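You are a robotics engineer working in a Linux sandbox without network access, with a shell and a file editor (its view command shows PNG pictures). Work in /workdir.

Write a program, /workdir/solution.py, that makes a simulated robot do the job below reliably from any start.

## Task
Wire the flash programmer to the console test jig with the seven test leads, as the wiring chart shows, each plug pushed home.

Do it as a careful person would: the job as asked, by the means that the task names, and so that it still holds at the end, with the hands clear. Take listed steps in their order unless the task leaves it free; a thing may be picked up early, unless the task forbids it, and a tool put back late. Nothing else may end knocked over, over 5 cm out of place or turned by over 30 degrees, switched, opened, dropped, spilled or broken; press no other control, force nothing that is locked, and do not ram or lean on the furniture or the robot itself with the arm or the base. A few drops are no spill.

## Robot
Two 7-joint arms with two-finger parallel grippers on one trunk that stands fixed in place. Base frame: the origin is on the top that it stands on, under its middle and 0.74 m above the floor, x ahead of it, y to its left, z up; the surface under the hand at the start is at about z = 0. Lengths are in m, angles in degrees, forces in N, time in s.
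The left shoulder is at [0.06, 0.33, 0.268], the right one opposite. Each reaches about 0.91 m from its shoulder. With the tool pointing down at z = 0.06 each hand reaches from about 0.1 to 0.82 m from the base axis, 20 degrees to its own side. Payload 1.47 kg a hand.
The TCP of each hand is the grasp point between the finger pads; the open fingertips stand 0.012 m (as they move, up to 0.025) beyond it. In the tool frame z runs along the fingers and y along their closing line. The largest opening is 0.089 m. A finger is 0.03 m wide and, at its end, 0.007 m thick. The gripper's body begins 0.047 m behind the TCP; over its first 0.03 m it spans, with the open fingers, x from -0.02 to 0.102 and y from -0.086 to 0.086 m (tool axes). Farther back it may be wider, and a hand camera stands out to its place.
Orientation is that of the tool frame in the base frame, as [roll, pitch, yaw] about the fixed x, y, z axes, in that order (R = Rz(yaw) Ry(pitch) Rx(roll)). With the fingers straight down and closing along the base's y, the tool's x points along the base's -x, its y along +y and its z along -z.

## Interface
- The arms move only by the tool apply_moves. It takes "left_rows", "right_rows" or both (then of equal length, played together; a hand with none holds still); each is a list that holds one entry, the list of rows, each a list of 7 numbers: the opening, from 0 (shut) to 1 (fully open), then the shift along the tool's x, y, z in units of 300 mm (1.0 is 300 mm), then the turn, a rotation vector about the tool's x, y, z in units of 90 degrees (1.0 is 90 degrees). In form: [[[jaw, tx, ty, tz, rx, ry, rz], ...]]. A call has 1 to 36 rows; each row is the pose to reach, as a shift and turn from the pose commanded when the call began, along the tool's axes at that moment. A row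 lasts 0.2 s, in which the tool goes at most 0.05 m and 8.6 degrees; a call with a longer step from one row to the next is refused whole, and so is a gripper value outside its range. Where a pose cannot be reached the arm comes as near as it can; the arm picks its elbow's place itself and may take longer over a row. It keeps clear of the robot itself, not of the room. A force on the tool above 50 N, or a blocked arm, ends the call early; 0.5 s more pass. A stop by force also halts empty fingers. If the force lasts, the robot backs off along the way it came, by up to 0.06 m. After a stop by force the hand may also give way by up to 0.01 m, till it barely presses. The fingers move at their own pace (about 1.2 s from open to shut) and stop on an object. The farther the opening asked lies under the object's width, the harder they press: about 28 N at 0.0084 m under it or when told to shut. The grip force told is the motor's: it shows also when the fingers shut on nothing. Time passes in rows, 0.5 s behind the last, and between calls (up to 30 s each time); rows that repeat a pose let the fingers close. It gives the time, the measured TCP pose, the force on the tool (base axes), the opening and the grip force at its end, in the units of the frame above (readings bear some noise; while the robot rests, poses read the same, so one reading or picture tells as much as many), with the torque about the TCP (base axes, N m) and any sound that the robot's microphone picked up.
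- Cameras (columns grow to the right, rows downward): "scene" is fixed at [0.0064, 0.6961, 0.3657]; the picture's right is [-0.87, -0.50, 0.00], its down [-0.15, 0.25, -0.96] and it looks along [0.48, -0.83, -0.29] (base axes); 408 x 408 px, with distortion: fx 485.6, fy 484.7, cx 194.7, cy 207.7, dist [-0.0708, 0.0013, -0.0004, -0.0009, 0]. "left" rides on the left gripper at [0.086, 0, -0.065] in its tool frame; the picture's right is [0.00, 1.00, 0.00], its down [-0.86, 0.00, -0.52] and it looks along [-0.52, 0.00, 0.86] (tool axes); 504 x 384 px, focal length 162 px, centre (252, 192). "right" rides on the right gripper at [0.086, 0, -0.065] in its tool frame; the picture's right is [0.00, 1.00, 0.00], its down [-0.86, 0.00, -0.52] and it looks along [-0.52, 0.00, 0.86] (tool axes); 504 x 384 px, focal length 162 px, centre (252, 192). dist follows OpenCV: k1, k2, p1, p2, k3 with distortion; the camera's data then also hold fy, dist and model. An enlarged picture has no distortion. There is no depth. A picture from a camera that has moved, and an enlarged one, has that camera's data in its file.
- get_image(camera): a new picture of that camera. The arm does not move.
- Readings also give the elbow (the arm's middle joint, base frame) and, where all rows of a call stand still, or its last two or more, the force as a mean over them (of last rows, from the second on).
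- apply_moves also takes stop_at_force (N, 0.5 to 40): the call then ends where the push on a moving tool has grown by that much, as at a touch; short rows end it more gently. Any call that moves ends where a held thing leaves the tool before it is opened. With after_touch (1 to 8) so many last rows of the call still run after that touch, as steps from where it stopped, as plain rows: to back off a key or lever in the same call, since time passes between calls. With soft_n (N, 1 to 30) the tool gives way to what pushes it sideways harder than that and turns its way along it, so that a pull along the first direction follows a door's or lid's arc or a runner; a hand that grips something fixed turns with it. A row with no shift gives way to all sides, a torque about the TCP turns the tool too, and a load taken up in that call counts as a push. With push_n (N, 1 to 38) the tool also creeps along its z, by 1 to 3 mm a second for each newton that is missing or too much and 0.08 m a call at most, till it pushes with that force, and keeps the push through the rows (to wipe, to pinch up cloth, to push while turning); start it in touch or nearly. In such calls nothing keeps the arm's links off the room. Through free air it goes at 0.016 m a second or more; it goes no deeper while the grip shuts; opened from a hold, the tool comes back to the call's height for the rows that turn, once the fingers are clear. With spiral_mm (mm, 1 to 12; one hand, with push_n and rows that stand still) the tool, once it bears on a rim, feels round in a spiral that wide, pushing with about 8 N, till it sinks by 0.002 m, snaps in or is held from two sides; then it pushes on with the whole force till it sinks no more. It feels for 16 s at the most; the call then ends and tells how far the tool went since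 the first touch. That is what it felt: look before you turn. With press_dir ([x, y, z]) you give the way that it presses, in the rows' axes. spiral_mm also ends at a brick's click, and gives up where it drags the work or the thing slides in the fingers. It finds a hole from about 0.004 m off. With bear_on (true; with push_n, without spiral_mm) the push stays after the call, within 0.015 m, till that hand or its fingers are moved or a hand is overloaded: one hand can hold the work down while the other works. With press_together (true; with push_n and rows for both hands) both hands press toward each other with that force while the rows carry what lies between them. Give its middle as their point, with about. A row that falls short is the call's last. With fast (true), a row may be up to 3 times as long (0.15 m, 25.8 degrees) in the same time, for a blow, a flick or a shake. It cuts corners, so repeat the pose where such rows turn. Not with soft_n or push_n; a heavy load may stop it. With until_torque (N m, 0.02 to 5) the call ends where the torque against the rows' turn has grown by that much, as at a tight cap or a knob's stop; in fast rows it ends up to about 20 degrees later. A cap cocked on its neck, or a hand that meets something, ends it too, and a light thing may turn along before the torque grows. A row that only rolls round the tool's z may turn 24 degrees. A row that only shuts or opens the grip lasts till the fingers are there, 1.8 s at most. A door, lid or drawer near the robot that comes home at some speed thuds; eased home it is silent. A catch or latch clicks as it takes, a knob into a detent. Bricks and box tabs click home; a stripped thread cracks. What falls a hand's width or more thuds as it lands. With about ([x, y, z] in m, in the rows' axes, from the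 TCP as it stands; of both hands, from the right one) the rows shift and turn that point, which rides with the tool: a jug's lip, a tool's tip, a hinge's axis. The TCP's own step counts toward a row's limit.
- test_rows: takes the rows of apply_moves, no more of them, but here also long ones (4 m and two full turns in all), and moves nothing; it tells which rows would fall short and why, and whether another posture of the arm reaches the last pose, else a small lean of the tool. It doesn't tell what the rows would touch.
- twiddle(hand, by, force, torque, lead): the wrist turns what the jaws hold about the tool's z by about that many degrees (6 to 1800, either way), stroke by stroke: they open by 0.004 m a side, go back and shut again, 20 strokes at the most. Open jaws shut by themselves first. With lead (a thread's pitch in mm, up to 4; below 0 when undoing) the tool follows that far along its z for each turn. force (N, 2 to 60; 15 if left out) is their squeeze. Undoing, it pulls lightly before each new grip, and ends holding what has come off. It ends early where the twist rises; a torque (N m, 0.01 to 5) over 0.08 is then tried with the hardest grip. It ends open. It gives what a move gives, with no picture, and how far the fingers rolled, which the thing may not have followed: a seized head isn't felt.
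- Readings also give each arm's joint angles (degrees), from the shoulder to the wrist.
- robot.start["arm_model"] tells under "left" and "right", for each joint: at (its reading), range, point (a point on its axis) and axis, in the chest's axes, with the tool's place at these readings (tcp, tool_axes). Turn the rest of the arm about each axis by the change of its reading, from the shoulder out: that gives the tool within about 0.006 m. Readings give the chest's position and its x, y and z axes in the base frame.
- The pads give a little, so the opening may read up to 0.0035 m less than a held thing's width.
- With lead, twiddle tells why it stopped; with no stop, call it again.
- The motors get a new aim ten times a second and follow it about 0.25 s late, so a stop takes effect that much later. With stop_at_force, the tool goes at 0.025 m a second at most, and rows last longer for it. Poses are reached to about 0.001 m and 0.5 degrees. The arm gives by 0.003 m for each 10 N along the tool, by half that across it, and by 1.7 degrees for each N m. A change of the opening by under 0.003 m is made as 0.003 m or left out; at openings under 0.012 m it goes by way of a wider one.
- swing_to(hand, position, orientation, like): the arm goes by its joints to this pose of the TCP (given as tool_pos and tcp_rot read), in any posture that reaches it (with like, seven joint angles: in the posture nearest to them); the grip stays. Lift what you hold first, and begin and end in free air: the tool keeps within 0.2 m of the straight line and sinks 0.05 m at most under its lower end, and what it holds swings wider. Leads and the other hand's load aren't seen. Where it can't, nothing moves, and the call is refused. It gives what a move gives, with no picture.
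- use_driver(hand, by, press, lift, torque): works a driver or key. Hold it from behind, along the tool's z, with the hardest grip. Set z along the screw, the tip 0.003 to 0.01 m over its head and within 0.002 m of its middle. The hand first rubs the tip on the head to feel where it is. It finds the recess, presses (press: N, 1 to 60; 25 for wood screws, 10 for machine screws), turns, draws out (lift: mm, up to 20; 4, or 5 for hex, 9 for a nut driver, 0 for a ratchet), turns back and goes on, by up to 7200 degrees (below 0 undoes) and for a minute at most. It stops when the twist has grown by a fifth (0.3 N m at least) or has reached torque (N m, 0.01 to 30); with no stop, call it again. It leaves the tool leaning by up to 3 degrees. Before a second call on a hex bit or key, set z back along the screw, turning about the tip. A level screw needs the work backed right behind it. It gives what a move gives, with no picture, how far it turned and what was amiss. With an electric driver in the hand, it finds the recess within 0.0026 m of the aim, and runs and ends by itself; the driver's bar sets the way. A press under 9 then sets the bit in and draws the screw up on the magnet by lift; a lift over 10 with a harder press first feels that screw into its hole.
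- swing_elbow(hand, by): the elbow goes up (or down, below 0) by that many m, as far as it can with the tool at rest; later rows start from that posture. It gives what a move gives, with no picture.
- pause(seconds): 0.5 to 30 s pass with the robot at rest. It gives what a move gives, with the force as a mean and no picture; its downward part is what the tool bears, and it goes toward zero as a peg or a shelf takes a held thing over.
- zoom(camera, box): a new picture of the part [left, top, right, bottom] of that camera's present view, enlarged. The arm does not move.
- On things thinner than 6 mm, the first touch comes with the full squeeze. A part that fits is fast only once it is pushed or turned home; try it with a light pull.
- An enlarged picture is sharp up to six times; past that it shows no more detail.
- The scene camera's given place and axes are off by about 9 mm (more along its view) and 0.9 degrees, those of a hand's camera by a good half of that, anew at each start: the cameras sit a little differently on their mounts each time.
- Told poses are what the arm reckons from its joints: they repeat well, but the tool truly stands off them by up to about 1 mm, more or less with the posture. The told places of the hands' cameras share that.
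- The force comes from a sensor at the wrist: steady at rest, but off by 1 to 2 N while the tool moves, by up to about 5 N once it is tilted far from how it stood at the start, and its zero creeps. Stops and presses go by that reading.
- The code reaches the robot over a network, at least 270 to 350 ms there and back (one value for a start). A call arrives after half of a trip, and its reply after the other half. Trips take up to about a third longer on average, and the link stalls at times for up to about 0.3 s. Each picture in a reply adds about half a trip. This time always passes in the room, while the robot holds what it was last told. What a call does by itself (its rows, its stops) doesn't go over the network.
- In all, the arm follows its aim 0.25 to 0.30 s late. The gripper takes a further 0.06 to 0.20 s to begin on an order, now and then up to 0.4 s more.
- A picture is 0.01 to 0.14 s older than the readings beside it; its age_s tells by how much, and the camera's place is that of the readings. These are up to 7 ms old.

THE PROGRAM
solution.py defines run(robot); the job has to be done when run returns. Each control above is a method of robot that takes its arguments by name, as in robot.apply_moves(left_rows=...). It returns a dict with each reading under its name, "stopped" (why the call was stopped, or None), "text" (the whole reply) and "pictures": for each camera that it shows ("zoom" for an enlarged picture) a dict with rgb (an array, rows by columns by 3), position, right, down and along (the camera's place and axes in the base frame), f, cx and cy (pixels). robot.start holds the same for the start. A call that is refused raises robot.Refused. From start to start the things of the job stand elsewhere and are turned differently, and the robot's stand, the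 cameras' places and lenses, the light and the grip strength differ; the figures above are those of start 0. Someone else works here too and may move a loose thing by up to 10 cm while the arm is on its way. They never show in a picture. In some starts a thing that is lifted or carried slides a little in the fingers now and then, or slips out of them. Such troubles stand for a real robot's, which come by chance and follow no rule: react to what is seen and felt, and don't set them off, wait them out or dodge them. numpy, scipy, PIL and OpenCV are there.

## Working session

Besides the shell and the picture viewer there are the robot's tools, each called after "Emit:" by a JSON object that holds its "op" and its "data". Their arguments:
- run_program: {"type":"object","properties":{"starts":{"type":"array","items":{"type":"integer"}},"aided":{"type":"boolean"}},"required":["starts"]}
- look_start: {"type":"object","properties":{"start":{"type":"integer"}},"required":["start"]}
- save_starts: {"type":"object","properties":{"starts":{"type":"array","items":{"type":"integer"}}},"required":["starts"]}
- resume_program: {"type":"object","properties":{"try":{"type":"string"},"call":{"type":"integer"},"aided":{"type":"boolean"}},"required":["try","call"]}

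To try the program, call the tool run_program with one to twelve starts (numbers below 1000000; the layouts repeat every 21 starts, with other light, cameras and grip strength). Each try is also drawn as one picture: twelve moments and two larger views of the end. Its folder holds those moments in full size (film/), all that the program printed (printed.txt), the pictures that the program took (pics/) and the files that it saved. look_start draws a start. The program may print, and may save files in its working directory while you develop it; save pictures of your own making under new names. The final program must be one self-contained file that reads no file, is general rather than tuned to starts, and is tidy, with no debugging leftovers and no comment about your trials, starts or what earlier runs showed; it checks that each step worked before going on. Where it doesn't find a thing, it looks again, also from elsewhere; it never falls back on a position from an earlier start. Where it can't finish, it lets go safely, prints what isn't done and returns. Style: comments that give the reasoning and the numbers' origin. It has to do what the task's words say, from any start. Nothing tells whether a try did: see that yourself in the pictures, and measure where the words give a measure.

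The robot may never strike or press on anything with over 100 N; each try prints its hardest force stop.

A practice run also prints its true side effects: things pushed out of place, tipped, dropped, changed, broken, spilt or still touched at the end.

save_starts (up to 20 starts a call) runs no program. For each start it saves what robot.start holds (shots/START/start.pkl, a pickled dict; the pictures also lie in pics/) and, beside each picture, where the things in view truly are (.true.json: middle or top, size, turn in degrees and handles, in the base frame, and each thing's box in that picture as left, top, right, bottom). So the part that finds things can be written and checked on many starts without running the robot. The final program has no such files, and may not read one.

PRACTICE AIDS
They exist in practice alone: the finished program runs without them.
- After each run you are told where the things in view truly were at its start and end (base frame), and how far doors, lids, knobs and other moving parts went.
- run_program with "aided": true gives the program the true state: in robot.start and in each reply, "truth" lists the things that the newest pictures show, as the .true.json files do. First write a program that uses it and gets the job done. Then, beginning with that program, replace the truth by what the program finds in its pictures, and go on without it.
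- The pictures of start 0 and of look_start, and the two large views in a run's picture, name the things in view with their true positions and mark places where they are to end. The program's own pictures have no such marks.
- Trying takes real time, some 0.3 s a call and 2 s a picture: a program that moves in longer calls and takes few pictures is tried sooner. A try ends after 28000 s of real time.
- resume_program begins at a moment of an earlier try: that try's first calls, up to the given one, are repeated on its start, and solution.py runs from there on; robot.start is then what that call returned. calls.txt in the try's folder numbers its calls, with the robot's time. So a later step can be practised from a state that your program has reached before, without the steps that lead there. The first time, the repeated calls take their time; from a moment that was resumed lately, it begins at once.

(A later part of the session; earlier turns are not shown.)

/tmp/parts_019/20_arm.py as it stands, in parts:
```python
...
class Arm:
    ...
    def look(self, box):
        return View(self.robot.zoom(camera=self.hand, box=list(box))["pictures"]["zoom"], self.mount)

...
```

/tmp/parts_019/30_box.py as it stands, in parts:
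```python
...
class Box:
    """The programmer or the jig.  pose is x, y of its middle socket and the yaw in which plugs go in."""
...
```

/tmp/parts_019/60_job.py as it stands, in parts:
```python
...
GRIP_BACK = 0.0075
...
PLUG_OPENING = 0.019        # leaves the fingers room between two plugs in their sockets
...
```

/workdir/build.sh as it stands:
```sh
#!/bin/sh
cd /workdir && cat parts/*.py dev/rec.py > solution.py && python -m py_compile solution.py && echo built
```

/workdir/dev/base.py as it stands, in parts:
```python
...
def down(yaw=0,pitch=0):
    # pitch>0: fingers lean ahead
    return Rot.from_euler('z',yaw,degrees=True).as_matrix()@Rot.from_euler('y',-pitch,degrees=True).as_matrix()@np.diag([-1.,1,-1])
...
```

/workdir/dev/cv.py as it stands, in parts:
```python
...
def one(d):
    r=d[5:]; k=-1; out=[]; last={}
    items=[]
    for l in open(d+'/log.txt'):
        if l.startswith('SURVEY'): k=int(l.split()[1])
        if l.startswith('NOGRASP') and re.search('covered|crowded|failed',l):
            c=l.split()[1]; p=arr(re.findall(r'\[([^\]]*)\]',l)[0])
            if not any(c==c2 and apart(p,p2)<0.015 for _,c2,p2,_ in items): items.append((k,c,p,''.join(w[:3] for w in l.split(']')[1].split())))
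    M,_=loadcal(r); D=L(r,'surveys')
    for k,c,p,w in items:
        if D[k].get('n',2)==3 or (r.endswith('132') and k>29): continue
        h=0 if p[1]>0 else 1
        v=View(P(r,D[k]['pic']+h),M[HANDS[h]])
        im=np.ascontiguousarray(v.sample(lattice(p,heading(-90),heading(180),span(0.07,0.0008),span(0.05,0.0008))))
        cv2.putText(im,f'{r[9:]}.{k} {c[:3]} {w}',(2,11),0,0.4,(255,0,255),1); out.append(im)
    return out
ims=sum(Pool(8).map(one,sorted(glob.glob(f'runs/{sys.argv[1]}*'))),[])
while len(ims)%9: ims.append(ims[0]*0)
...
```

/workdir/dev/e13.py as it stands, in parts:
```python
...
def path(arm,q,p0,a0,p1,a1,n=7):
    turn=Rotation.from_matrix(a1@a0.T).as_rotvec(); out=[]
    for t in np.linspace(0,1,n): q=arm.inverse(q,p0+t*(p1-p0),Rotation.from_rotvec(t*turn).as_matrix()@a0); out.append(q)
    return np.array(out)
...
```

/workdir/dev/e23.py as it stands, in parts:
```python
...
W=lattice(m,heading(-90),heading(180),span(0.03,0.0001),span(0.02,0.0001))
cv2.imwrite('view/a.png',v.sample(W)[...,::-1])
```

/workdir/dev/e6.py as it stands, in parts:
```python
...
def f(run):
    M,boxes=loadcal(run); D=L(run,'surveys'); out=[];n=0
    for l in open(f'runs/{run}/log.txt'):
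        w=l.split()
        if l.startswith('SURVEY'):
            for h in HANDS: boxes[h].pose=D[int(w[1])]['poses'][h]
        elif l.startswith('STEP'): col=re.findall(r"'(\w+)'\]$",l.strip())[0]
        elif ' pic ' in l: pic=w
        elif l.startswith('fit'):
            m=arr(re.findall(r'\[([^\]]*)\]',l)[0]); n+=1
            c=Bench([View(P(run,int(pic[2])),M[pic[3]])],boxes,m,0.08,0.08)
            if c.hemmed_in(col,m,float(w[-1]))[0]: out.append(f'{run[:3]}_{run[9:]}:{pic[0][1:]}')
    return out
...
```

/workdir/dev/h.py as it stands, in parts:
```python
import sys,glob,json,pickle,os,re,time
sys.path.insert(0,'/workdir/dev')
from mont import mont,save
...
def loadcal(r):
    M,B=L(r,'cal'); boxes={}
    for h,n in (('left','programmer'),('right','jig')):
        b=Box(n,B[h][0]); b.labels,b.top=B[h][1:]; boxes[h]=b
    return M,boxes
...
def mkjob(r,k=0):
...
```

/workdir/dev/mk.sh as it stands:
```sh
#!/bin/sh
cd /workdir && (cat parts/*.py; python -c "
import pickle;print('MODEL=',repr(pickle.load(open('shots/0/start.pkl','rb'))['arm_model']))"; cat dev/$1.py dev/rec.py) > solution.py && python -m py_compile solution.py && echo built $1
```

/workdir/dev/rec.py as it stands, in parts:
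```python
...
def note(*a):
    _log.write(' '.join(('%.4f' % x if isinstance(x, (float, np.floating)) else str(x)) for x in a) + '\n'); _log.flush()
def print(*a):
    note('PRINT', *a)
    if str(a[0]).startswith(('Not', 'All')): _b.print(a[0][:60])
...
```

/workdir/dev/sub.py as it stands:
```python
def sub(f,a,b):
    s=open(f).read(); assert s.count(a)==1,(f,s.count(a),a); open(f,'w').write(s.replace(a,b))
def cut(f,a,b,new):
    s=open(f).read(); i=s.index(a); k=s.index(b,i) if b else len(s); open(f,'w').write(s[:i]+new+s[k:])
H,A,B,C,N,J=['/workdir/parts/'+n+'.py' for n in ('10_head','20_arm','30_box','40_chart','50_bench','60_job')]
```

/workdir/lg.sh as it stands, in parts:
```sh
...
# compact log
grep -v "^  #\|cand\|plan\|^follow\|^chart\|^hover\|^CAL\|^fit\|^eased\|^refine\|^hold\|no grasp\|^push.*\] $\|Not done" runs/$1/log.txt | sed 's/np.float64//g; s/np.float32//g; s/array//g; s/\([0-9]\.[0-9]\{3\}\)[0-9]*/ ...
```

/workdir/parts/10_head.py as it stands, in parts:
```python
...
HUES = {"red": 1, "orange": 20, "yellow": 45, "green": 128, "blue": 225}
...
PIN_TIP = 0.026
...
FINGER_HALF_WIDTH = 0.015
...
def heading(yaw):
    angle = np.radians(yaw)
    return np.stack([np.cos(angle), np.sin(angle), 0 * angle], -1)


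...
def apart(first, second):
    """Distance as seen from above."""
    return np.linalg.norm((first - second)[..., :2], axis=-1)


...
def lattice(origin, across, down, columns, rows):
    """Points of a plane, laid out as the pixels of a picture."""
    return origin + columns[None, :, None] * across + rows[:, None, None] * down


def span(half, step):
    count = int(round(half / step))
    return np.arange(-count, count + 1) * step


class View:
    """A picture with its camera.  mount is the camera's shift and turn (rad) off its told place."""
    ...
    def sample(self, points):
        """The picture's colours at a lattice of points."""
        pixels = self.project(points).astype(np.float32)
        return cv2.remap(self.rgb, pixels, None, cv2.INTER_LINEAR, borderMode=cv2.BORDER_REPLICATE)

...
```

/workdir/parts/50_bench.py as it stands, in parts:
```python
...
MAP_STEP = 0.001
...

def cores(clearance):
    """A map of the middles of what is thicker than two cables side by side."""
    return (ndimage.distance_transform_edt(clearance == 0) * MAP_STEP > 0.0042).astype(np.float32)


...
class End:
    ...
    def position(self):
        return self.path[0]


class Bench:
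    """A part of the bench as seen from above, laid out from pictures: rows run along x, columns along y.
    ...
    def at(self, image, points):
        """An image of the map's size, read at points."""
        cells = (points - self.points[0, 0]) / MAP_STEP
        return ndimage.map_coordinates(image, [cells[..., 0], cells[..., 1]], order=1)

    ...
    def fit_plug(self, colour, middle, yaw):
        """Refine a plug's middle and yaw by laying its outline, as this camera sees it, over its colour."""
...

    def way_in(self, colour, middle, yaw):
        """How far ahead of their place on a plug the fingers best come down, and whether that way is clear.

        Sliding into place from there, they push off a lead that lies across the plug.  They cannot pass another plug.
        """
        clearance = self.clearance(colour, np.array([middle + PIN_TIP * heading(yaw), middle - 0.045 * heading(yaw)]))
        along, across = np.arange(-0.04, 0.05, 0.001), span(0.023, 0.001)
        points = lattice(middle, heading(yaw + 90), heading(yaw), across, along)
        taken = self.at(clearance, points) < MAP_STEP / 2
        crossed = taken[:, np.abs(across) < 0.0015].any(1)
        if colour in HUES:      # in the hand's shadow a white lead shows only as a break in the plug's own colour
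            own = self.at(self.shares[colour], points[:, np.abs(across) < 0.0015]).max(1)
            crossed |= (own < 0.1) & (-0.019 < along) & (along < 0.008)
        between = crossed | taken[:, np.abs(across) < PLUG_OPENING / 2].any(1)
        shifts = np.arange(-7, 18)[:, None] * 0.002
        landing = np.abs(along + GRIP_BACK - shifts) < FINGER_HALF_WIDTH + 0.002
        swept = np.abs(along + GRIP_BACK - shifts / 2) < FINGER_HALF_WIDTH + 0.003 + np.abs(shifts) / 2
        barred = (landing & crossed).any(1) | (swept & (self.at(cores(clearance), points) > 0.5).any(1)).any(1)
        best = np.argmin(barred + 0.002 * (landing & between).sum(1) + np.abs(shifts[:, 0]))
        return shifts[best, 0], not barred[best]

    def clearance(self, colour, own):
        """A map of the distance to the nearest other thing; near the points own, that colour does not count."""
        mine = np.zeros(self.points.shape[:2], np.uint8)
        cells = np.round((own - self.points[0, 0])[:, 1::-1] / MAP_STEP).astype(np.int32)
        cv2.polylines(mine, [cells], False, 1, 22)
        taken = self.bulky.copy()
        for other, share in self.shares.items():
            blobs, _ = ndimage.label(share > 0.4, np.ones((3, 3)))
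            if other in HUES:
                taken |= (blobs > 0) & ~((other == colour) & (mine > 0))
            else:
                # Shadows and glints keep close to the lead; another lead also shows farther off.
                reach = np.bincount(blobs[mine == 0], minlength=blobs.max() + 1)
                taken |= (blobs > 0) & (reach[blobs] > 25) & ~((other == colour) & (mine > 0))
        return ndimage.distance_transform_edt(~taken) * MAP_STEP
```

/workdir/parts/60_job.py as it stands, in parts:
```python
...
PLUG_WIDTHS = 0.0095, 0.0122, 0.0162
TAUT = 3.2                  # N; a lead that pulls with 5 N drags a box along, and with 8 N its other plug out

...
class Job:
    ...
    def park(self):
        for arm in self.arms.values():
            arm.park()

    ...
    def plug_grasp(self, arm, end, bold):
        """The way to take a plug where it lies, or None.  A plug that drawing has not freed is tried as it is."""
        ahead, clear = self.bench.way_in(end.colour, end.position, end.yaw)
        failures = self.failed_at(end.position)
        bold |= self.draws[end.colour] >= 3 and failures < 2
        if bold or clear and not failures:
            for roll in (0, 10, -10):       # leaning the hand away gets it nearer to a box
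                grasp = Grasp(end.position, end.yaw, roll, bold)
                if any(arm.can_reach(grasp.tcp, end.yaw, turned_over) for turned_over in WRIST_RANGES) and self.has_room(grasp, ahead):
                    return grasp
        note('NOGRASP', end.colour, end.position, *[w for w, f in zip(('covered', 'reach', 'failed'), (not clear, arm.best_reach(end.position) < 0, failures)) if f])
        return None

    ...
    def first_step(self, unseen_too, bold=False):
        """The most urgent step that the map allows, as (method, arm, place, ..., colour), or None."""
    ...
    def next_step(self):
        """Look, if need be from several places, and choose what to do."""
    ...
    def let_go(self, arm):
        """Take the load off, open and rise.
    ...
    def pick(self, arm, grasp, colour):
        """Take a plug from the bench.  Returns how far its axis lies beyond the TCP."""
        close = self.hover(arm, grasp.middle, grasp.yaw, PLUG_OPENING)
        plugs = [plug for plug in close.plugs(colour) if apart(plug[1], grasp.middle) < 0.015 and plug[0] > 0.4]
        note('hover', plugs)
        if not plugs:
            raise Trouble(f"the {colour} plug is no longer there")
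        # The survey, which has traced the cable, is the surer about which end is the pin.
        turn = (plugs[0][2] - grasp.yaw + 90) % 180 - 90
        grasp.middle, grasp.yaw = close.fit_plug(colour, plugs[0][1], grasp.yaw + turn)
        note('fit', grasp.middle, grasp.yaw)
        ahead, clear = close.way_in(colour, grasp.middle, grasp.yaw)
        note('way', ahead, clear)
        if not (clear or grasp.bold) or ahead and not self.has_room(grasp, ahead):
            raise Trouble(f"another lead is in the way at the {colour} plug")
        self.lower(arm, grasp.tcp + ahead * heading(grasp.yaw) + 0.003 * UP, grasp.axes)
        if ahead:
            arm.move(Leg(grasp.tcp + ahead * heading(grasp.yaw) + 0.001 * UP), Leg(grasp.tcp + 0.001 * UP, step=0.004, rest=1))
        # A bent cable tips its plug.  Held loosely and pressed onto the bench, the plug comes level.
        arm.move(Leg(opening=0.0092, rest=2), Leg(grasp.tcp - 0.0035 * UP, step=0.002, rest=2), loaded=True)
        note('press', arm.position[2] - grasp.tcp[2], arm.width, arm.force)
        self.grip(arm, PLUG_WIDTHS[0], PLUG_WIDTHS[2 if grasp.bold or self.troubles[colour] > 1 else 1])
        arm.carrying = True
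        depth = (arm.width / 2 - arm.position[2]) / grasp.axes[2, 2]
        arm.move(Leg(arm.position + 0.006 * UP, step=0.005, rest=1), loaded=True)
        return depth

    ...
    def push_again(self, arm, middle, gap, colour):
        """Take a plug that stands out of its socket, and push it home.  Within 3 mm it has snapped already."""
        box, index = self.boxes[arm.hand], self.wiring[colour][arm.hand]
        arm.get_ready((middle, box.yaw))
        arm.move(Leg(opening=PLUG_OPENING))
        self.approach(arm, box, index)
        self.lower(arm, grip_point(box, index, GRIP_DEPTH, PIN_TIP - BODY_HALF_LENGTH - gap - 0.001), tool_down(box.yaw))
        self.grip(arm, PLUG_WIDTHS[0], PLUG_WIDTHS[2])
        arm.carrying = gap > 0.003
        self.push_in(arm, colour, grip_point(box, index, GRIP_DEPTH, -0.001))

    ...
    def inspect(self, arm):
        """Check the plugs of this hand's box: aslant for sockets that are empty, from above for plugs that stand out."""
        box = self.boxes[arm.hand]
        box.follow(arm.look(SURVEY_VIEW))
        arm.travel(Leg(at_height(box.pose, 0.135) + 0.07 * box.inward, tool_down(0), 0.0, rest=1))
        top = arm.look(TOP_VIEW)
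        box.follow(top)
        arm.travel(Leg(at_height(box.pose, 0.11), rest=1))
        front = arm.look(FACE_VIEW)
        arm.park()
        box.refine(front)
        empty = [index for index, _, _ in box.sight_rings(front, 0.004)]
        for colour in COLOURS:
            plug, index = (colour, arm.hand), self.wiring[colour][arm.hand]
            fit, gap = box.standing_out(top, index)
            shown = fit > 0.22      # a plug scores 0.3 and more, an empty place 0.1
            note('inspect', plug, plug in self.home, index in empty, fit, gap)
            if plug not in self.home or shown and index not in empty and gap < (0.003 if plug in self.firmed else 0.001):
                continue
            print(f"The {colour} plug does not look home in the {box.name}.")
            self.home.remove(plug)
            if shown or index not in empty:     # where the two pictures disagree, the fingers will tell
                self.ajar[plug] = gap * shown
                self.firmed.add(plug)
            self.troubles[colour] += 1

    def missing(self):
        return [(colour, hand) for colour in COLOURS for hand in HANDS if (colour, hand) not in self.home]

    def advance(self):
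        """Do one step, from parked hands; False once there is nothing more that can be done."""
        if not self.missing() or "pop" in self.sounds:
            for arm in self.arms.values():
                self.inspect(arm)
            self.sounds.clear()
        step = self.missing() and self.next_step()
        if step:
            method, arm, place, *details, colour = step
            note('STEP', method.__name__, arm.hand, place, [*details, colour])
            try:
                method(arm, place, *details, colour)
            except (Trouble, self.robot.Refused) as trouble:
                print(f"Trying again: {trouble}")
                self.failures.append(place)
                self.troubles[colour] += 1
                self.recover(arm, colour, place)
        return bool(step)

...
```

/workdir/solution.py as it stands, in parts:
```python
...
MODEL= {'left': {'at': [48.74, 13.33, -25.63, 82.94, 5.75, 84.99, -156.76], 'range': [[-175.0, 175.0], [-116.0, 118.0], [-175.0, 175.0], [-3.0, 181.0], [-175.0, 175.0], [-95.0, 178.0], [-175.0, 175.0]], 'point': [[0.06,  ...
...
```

```bash
cd /workdir && sed -i 's/cores(clearance)/thick_parts(clearance)/' parts/50_bench.py parts/60_job.py && cat > dev/e24.py <<'E'
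from dev.h import *
from multiprocessing import Pool
def one(d):
    r=d[5:]; M,boxes=loadcal(r); out=[]; n=0
    lines=open(d+'/log.txt').read().split('\n')
    for i,l in enumerate(lines):
        if l.startswith('STEP'): hand=l.split()[2]; col=re.findall(r"'(\w+)'\]$",l)[0]; p0=arr(re.findall(r'\[([^\]]*)\]',l)[0])
        if ' pic ' in l: pic=int(l.split()[2]); call=l.split()[0]
        if l.startswith('fit '):
            m=arr(re.findall(r'\[([^\]]*)\]',l)[0]); yaw=float(l.split()[-1]); n+=1
            v=View(P(r,pic),M[hand]); b=Bench([v],boxes,p0,0.08,0.08)
            a,clear=b.way_in(col,m,yaw)
            if col=='black':
                m2,y2=b.fit_plug(col,m,yaw)
                if apart(m,m2)>0.0008 or abs(y2-yaw)>3: print(r,call,(m2-m)*1000,y2-yaw)
            if a or not clear or 'hangs' in lines[i+1]:
                im=np.ascontiguousarray(v.sample(lattice(m,heading(yaw),heading(yaw-90),span(0.055,0.0005),span(0.03,0.0005))))
                x0=int((a-GRIP_BACK-0.015+0.055)/0.0005)
                for s in (-1,1): cv2.rectangle(im,(x0,60+s*19),(x0+60,60+s*33),(0,255,255) if clear else (255,0,255),1)
                cv2.putText(im,f'{r[9:]}{call} {a*1000:.0f}',(2,11),0,0.4,(255,255,255),1); out.append(im)
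    return out,n
R=Pool(2).map(one,sorted(glob.glob(f'runs/{sys.argv[1]}*'))); ims=sum([r[0] for r in R],[]); print(len(ims),sum(r[1] for r in R))
while len(ims)%7: ims.append(ims[0]*0)
cv2.imwrite('view/a.png',np.vstack([np.hstack(ims[i:i+7]) for i in range(0,len(ims),7)])[...,::-1])
E
time python -m dev.e24 '01[89]'
```

```text
018_start109 #381 [ 2.6192 -0.4391  0.    ] 0.4563380105470287
018_start109 #392 [-0.627   0.7142  0.    ] 1.0498448105688567
019_start120 #227 [-0.166   1.3967  0.    ] 4.639547624799718
78 384
real	0m9.457s
user	0m16.889s
sys	0m0.465s
```

View /workdir/view/a.png

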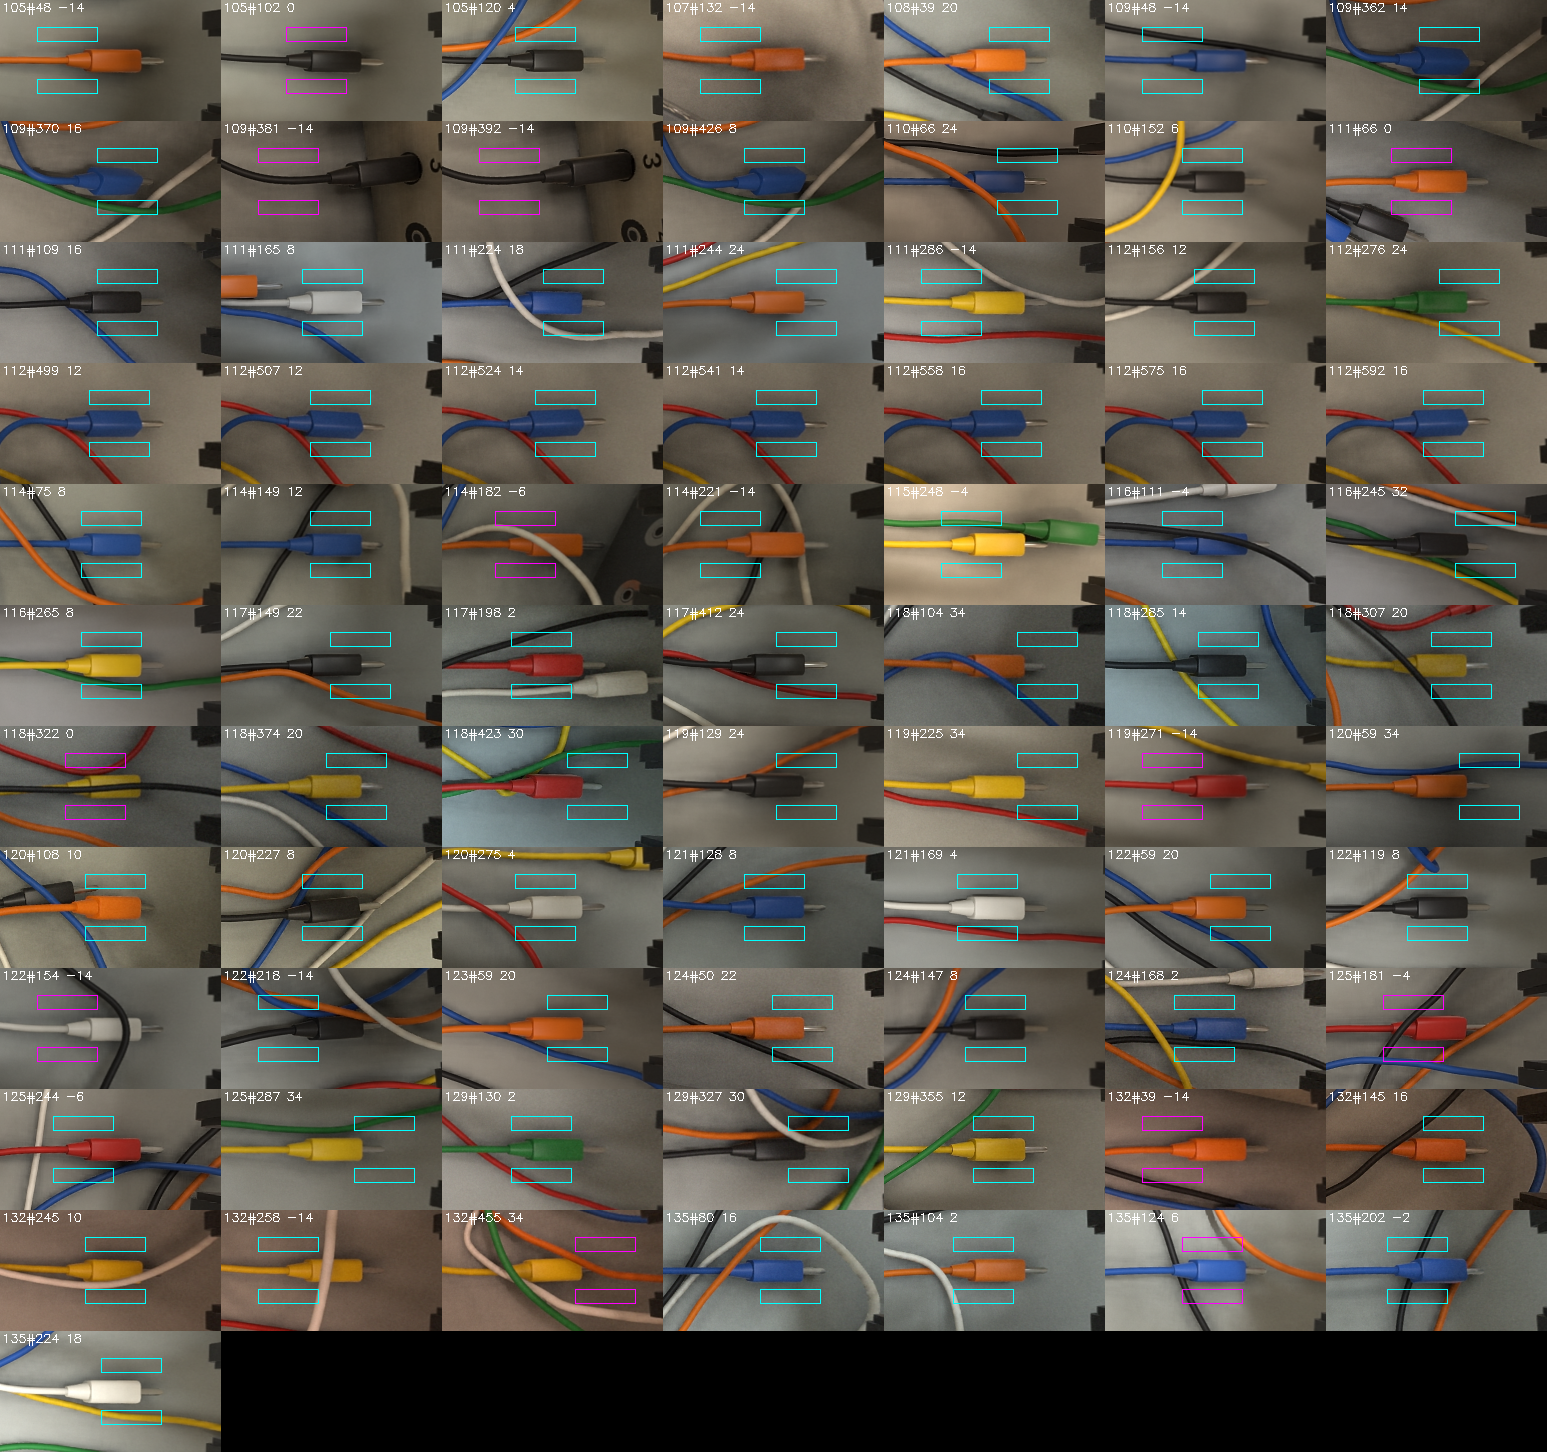

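```bash
cd /workdir && cat > /tmp/ed2.py <<'E'
import sys; sys.path.insert(0,'/workdir/dev')
from sub import *
cut(N,'    def way_in(','    def clearance(','''    def way_in(self, colour, middle, yaw):
        """How far ahead of their place on a plug the fingers best come down.

        Sliding into place from there, they push off a lead that lies across the plug.  Also returns whether
        they would still come down on such a lead, and whether something thicker than a cable lies in their way.
        """
        clearance = self.clearance(colour, np.array([middle + PIN_TIP * heading(yaw), middle - 0.045 * heading(yaw)]))
        along, across = np.arange(-0.04, 0.05, 0.001), span(0.023, 0.001)
        points = lattice(middle, heading(yaw + 90), heading(yaw), across, along)
        taken = self.at(clearance, points) < MAP_STEP / 10
        crossed = taken[:, np.abs(across) < 0.0015].any(1)
        if colour in HUES:      # in the hand's shadow a white lead shows only as a break in the plug's own colour
            own = self.at(self.shares[colour], points[:, np.abs(across) < 0.0015]).max(1)
            crossed |= (own < 0.1) & (-0.019 < along) & (along < 0.008)
        between = crossed | taken[:, np.abs(across) < PLUG_OPENING / 2].any(1)

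        def beside_fingers(shifts, margin):
            return np.abs(along + GRIP_BACK - shifts) < FINGER_HALF_WIDTH + margin

        ahead, covered = 0.0, (beside_fingers(0, 0) & crossed).any()
        if covered:
            shifts = np.arange(-7, 18) * 0.002
            landings = beside_fingers(shifts[:, None], 0.003)
            barred = (landings & crossed).any(1)
            ahead, covered = shifts[np.argmin(barred + 0.002 * (landings & between).sum(1) + np.abs(shifts))], barred.all()
        swept = points[beside_fingers(ahead / 2, abs(ahead) / 2 + 0.003)]
        return ahead, covered, self.at(thick_parts(clearance), swept).max() > 0.5

''')
sub(J,'ahead, clear = self.bench.way_in','ahead, covered, crowded = self.bench.way_in')
sub(J,'if bold or clear and not failures:','if bold or not (covered or crowded or failures):')
sub(J,"zip(('covered', 'reach', 'failed'), (not clear, ","zip(('covered', 'crowded', 'reach', 'failed'), (covered, crowded, ")
sub(J,'''        ahead, clear = close.way_in(colour, grasp.middle, grasp.yaw)
        note('way', ahead, clear)
        if not (clear or grasp.bold) or''','''        ahead, covered, _ = close.way_in(colour, grasp.middle, grasp.yaw)
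        note('way', ahead, covered)
        if covered and not grasp.bold or''')
cut(J,'''            if plug not in self.home or shown''','    def missing(','''            # Within 3 mm a plug has snapped in.  Where the two pictures disagree, the fingers will tell.
            if shown and index not in empty and gap < 0.003 and plug in self.pushed:
                self.home.add(plug)
            elif plug in self.home:
                print(f"The {colour} plug does not look home in the {box.name}.")
                self.home.remove(plug)
            if 0 < self.pushed[plug] < 3 and (gap > 0.001 if plug in self.home else shown or index not in empty):
                self.ajar[plug] = gap * shown

''')
E
python /tmp/ed2.py; sed -i 's/a,clear=b.way_in(col,m,yaw)/a,cov,_=b.way_in(col,m,yaw); clear=not cov/' dev/e24.py; python -m dev.e24 '01[89]'; grep -n "firmed\|ajar" parts/60_job.py
```

```text
018_start109 #381 [ 2.6192 -0.4391  0.    ] 0.4563380105470287
018_start109 #392 [-0.627   0.7142  0.    ] 1.0498448105688567
019_start120 #227 [-0.166   1.3967  0.    ] 4.639547624799718
18 384
70:        self.ajar = {}              # how far those stand out that are only partly in
71:        self.firmed = set()         # and which have had their second push
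292:        if self.ajar:
293:            (colour, hand), gap = self.ajar.popitem()
558:                self.ajar[plug] = gap * shown
```

View /workdir/view/a.png

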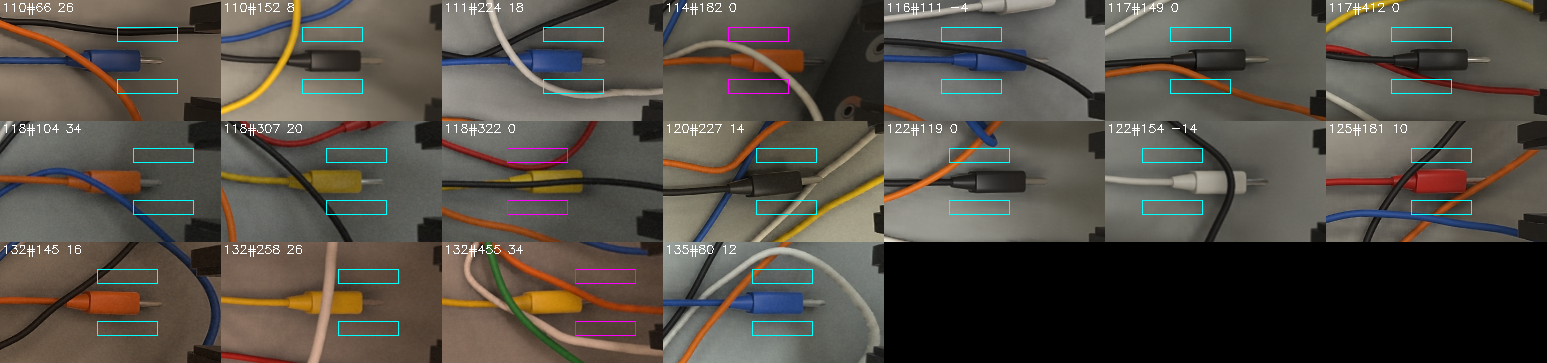

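```bash
cd /workdir && cat > /tmp/ed3.py <<'E'
import sys; sys.path.insert(0,'/workdir/dev')
from sub import *
cut(J,'''            # Within 3 mm a plug has snapped in.''','    def missing(','''            if plug not in self.home and not self.firmed[plug]:
                continue
            snapped = shown and index not in empty and gap < SNAP_GAP
            (self.home.add if snapped else self.home.discard)(plug)
            if snapped and (gap < 0.001 or self.firmed[plug]):
                continue
            print(f"The {colour} plug does not look quite home in the {box.name}.")
            if (shown or index not in empty) and self.firmed[plug] < 3:     # where the pictures disagree, the fingers will tell
                self.ajar[plug] = gap * shown
                self.firmed[plug] += 1

''')
sub(J,'''        self.firmed = set()         # and which have had their second push''','''        self.firmed = Counter()     # and how often they have been pushed again''')
sub(J,'''        if not self.missing() or "pop" in self.sounds:
''','''        if not self.ajar and all(self.firmed[plug] for plug in self.missing()) or "pop" in self.sounds:
''')
sub(J,'step = self.missing() and self.next_step()','step = (self.ajar or self.missing()) and self.next_step()')
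sub(J,'arm.carrying = gap > 0.003','arm.carrying = gap > SNAP_GAP')
sub(J,', and push it home.  Within 3 mm it has snapped already."""',', and push it home."""')
sub(J,'''TAUT = 3.2 ''','''SNAP_GAP = 0.003            # a plug that stands out less has snapped in
TAUT = 3.2 ''')
E
python /tmp/ed3.py; cat > dev/x2.py <<'E'

def run(robot):
    robot.start.setdefault('arm_model', MODEL)
    job = Job(robot)
    job.boxes = {'left': Box('programmer', [0.455, 0.155, 0]), 'right': Box('jig', [0.43, -0.1, 0])}
    arm = min(job.arms.values(), key=lambda a: a.position[2])
    arm.opening = 0.0
    job.let_go(arm)
    cv2.imwrite(f'z0.png', arm.look((126, 120, 378, 312)).rgb[..., ::-1])
    arm.park()
E
dev/mk.sh x2; grep CAL runs/018_start112/log.txt
```

```text
built x2
CAL right [ 0.4302 -0.1112  5.0329] [ 0.0025 -0.0004 -0.0054 -0.0001 -0.0005  0.0017] 0.1690
CAL left [ 0.4547  0.1551 -0.0507] [-0.0032  0.0005 -0.0048 -0.0083  0.002   0.0007] 0.1105
```

Emit:
{"op": "resume_program", "data": {"try": "018_start112", "call": 91}}

```text
start 112: the program ran to its end; ended at 209 s after 3 calls; force stops 0; side effects: none; picture: runs/021_start112/film.png
truly, at the start (base frame, m): black test lead middle [0.336, 0.061, 0.002]; black test plug middle [0.333, 0.29, 0.006], turned 92.0 degrees; black test plug middle [0.336, -0.167, 0.006], turned 88.0 degrees; red test lead middle [0.244, 0.008, 0.002]; red test plug middle [0.245, 0.238, 0.006], turned 86.0 degrees; red test plug middle [0.245, -0.222, 0.006], turned 96.0 degrees; orange test lead middle [0.387, 0.107, 0.002]; orange test plug middle [0.388, 0.337, 0.006], turned 86.0 degrees; orange test plug middle [0.385, -0.123, 0.006], turned 100.0 degrees; yellow test lead middle [0.192, 0.107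, 0.002]; yellow test plug middle [0.199, 0.337, 0.006], turned 69.0 degrees; yellow test plug middle [0.185, -0.122, 0.006], turned 96.0 degrees; green test lead middle [0.174, 0.026, 0.003]; green test plug middle [0.174, 0.247, 0.006], turned 135.0 degrees; green test plug middle [0.216, -0.197, 0.006], turned -10.0 degrees; blue test lead middle [0.412, -0.044, 0.002]
truly, at the end (base frame, m): black test lead middle [0.315, 0.063, 0.002]; black test plug middle [0.333, 0.29, 0.006], turned 87.0 degrees; black test plug middle [0.332, -0.162, 0.006], turned 101.0 degrees; red test lead middle [0.241, 0.008, 0.002]; red test plug middle [0.245, 0.238, 0.006], turned -166.0 degrees; red test plug middle [0.245, -0.222, 0.006], turned -102.0 degrees; orange test lead middle [0.301, 0.118, 0.011]; orange test plug middle [0.445, 0.185, 0.03], turned -127.0 degrees; orange test plug middle [0.364, -0.038, 0.006], turned 138.0 degrees; yellow test lead middle [0.192, 0.107, 0.002]; yellow test plug middle [0.199, 0.337, 0.006], turned 69.0 degrees; yellow test plug middle [0.185, -0.122, 0.006], turned 96.0 degrees; green test lead middle [0.174, 0.026, 0.003]; green test plug middle [0.174, 0.247, 0.006], turned 135.0 degrees; green test plug middle [0.216, -0.197, 0.006], turned -10.0 degrees; blue test lead middle [0.329, 0.005, 0.015]
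```

```bash
cd /workdir && cut -c1-200 runs/021_start112/log.txt; ./build.sh; cat > dev/e25.py <<'E'
from dev.h import *
for a in sys.argv[1:]:
    r,ks=a.split(':'); r=r.replace('_','_start')
    for k in ks.split(','):
        j=mkjob(r,int(k)); t=time.time(); s=j.first_step(True)
        print(r,k,'%.1fs'%(time.time()-t), s and (s[0].__name__,s[1].hand,*s[2:]))
E
python -m dev.e25 019_117:8,9,21,22,28,29,30,38,40 019_118:1,13,15,22 019_123:7,8,9 019_132:3,4,6 | sed 's/np.float64//g; s/array//g' | cut -c1-200
```

```text
  #1 apply r t=206.3 real=12 cpu 0.0 [0.33, 0.0413, 0.1391] [179.7, 0.2, 145.8] F [-0.7, -0.2, -0.2] w 0.0187 el -0.2780 j [-4, 48, -89] 
  #2 pic 0 right [126, 120, 378, 312] cpu 0.0
  #3 swing r t=209.3 real=18 cpu 0.0 [0.3773, -0.238, 0.2929] [179.8, -15.4, 179.8] F [-0.2, 0.3, -0.1] w 0.0187 el -0.3419 j [3, 90, -166] 
built
019_start117 8 1.5s ('connect', 'left', ([0.326 , 0.0437, 0.0055]), Grasp(middle=([0.326 , 0.0437, 0.0055]), yaw=(60.0), roll=0, bold=False), 'black')
019_start117 9 1.5s ('draw', 'right', ([ 0.2893, -0.1927,  0.0055]), (-80.99999999999986), ([ 0.25  , -0.17  ,  0.0055]), (11.799846004762117), 'black')
019_start117 21 0.4s ('connect', 'left', ([0.3162, 0.063 , 0.0055]), Grasp(middle=([0.3162, 0.063 , 0.0055]), yaw=(84.0), roll=0, bold=False), 'black')
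019_start117 22 0.5s ('draw', 'right', ([ 0.272 , -0.1468,  0.0055]), (80.99999999999986), ([ 0.23  , -0.16  ,  0.0055]), (-18.189354620169752), 'black')
019_start117 28 0.4s ('draw', 'right', ([ 0.3074, -0.3351,  0.0055]), (-150.66842427248048), ([ 0.25  , -0.17  ,  0.0055]), (-139.862046249355), 'black')
019_start117 29 0.6s ('draw', 'right', ([ 0.2772, -0.3115,  0.0055]), (84.76900705536471), ([ 0.27  , -0.27  ,  0.0055]), (2.362857318271466), 'black')
019_start117 30 0.5s ('draw', 'right', ([ 0.3011, -0.2076,  0.0055]), (102.0000000000001), ([ 0.22  , -0.04  ,  0.0055]), (-126.75321185899911), 'black')
019_start117 38 0.5s ('draw', 'right', ([ 0.3054, -0.292 ,  0.0055]), (122.9999999999999), ([ 0.35  , -0.3   ,  0.0055]), (-14.874724693769963), 'black')
019_start117 40 0.6s ('draw', 'right', ([ 0.3098, -0.3006,  0.0055]), (131.99587067967488), ([ 0.35  , -0.3   ,  0.0055]), (-19.340858984724377), 'black')
019_start118 1 1.5s ('draw', 'left', ([ 0.3578, -0.0019,  0.0055]), (66.00000000000007), ([ 0.18  , -0.04  ,  0.0055]), (-48.21571000050761), 'orange')
019_start118 13 0.8s ('connect', 'right', ([ 0.248 , -0.171 ,  0.0055]), Grasp(middle=([ 0.248 , -0.171 ,  0.0055]), yaw=(294.0), roll=0, bold=False), 'black')
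019_start118 15 1.0s ('connect', 'right', ([ 0.2268, -0.0518,  0.0055]), Grasp(middle=([ 0.2268, -0.0518,  0.0055]), yaw=(294.0), roll=0, bold=False), 'black')
019_start118 22 0.6s ('connect', 'left', ([0.2822, 0.016 , 0.0055]), Grasp(middle=([0.2822, 0.016 , 0.0055]), yaw=(84.0), roll=0, bold=False), 'yellow')
019_start123 7 1.3s ('draw', 'right', ([ 0.3238, -0.0338,  0.0055]), (-99.00000000000007), ([ 0.36  , -0.01  ,  0.0055]), (-3.601077058137321), 'black')
019_start123 8 1.3s ('draw', 'right', ([ 0.3524, -0.1047,  0.0055]), (-101.99999999999987), ([0.37  , 0.03  , 0.0055]), (2.6953972900328154), 'black')
019_start123 9 1.3s ('connect', 'right', ([ 0.3295, -0.0806,  0.0055]), Grasp(middle=([ 0.3295, -0.0806,  0.0055]), yaw=(252.0), roll=0, bold=False), 'black')
019_start132 3 1.8s ('connect', 'left', ([0.332 , 0.2305, 0.0055]), Grasp(middle=([0.332 , 0.2305, 0.0055]), yaw=(60.0), roll=0, bold=False), 'orange')
019_start132 4 1.8s ('draw', 'right', ([ 0.3226, -0.0474,  0.0055]), (-81.00000000000006), ([0.24  , 0.02  , 0.0055]), (31.461487359617678), 'black')
019_start132 6 1.7s ('draw', 'left', ([0.3045, 0.0739, 0.0055]), (-94.50102878878369), ([0.32  , 0.27  , 0.0055]), (2.3688197369513944), 'black')
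```

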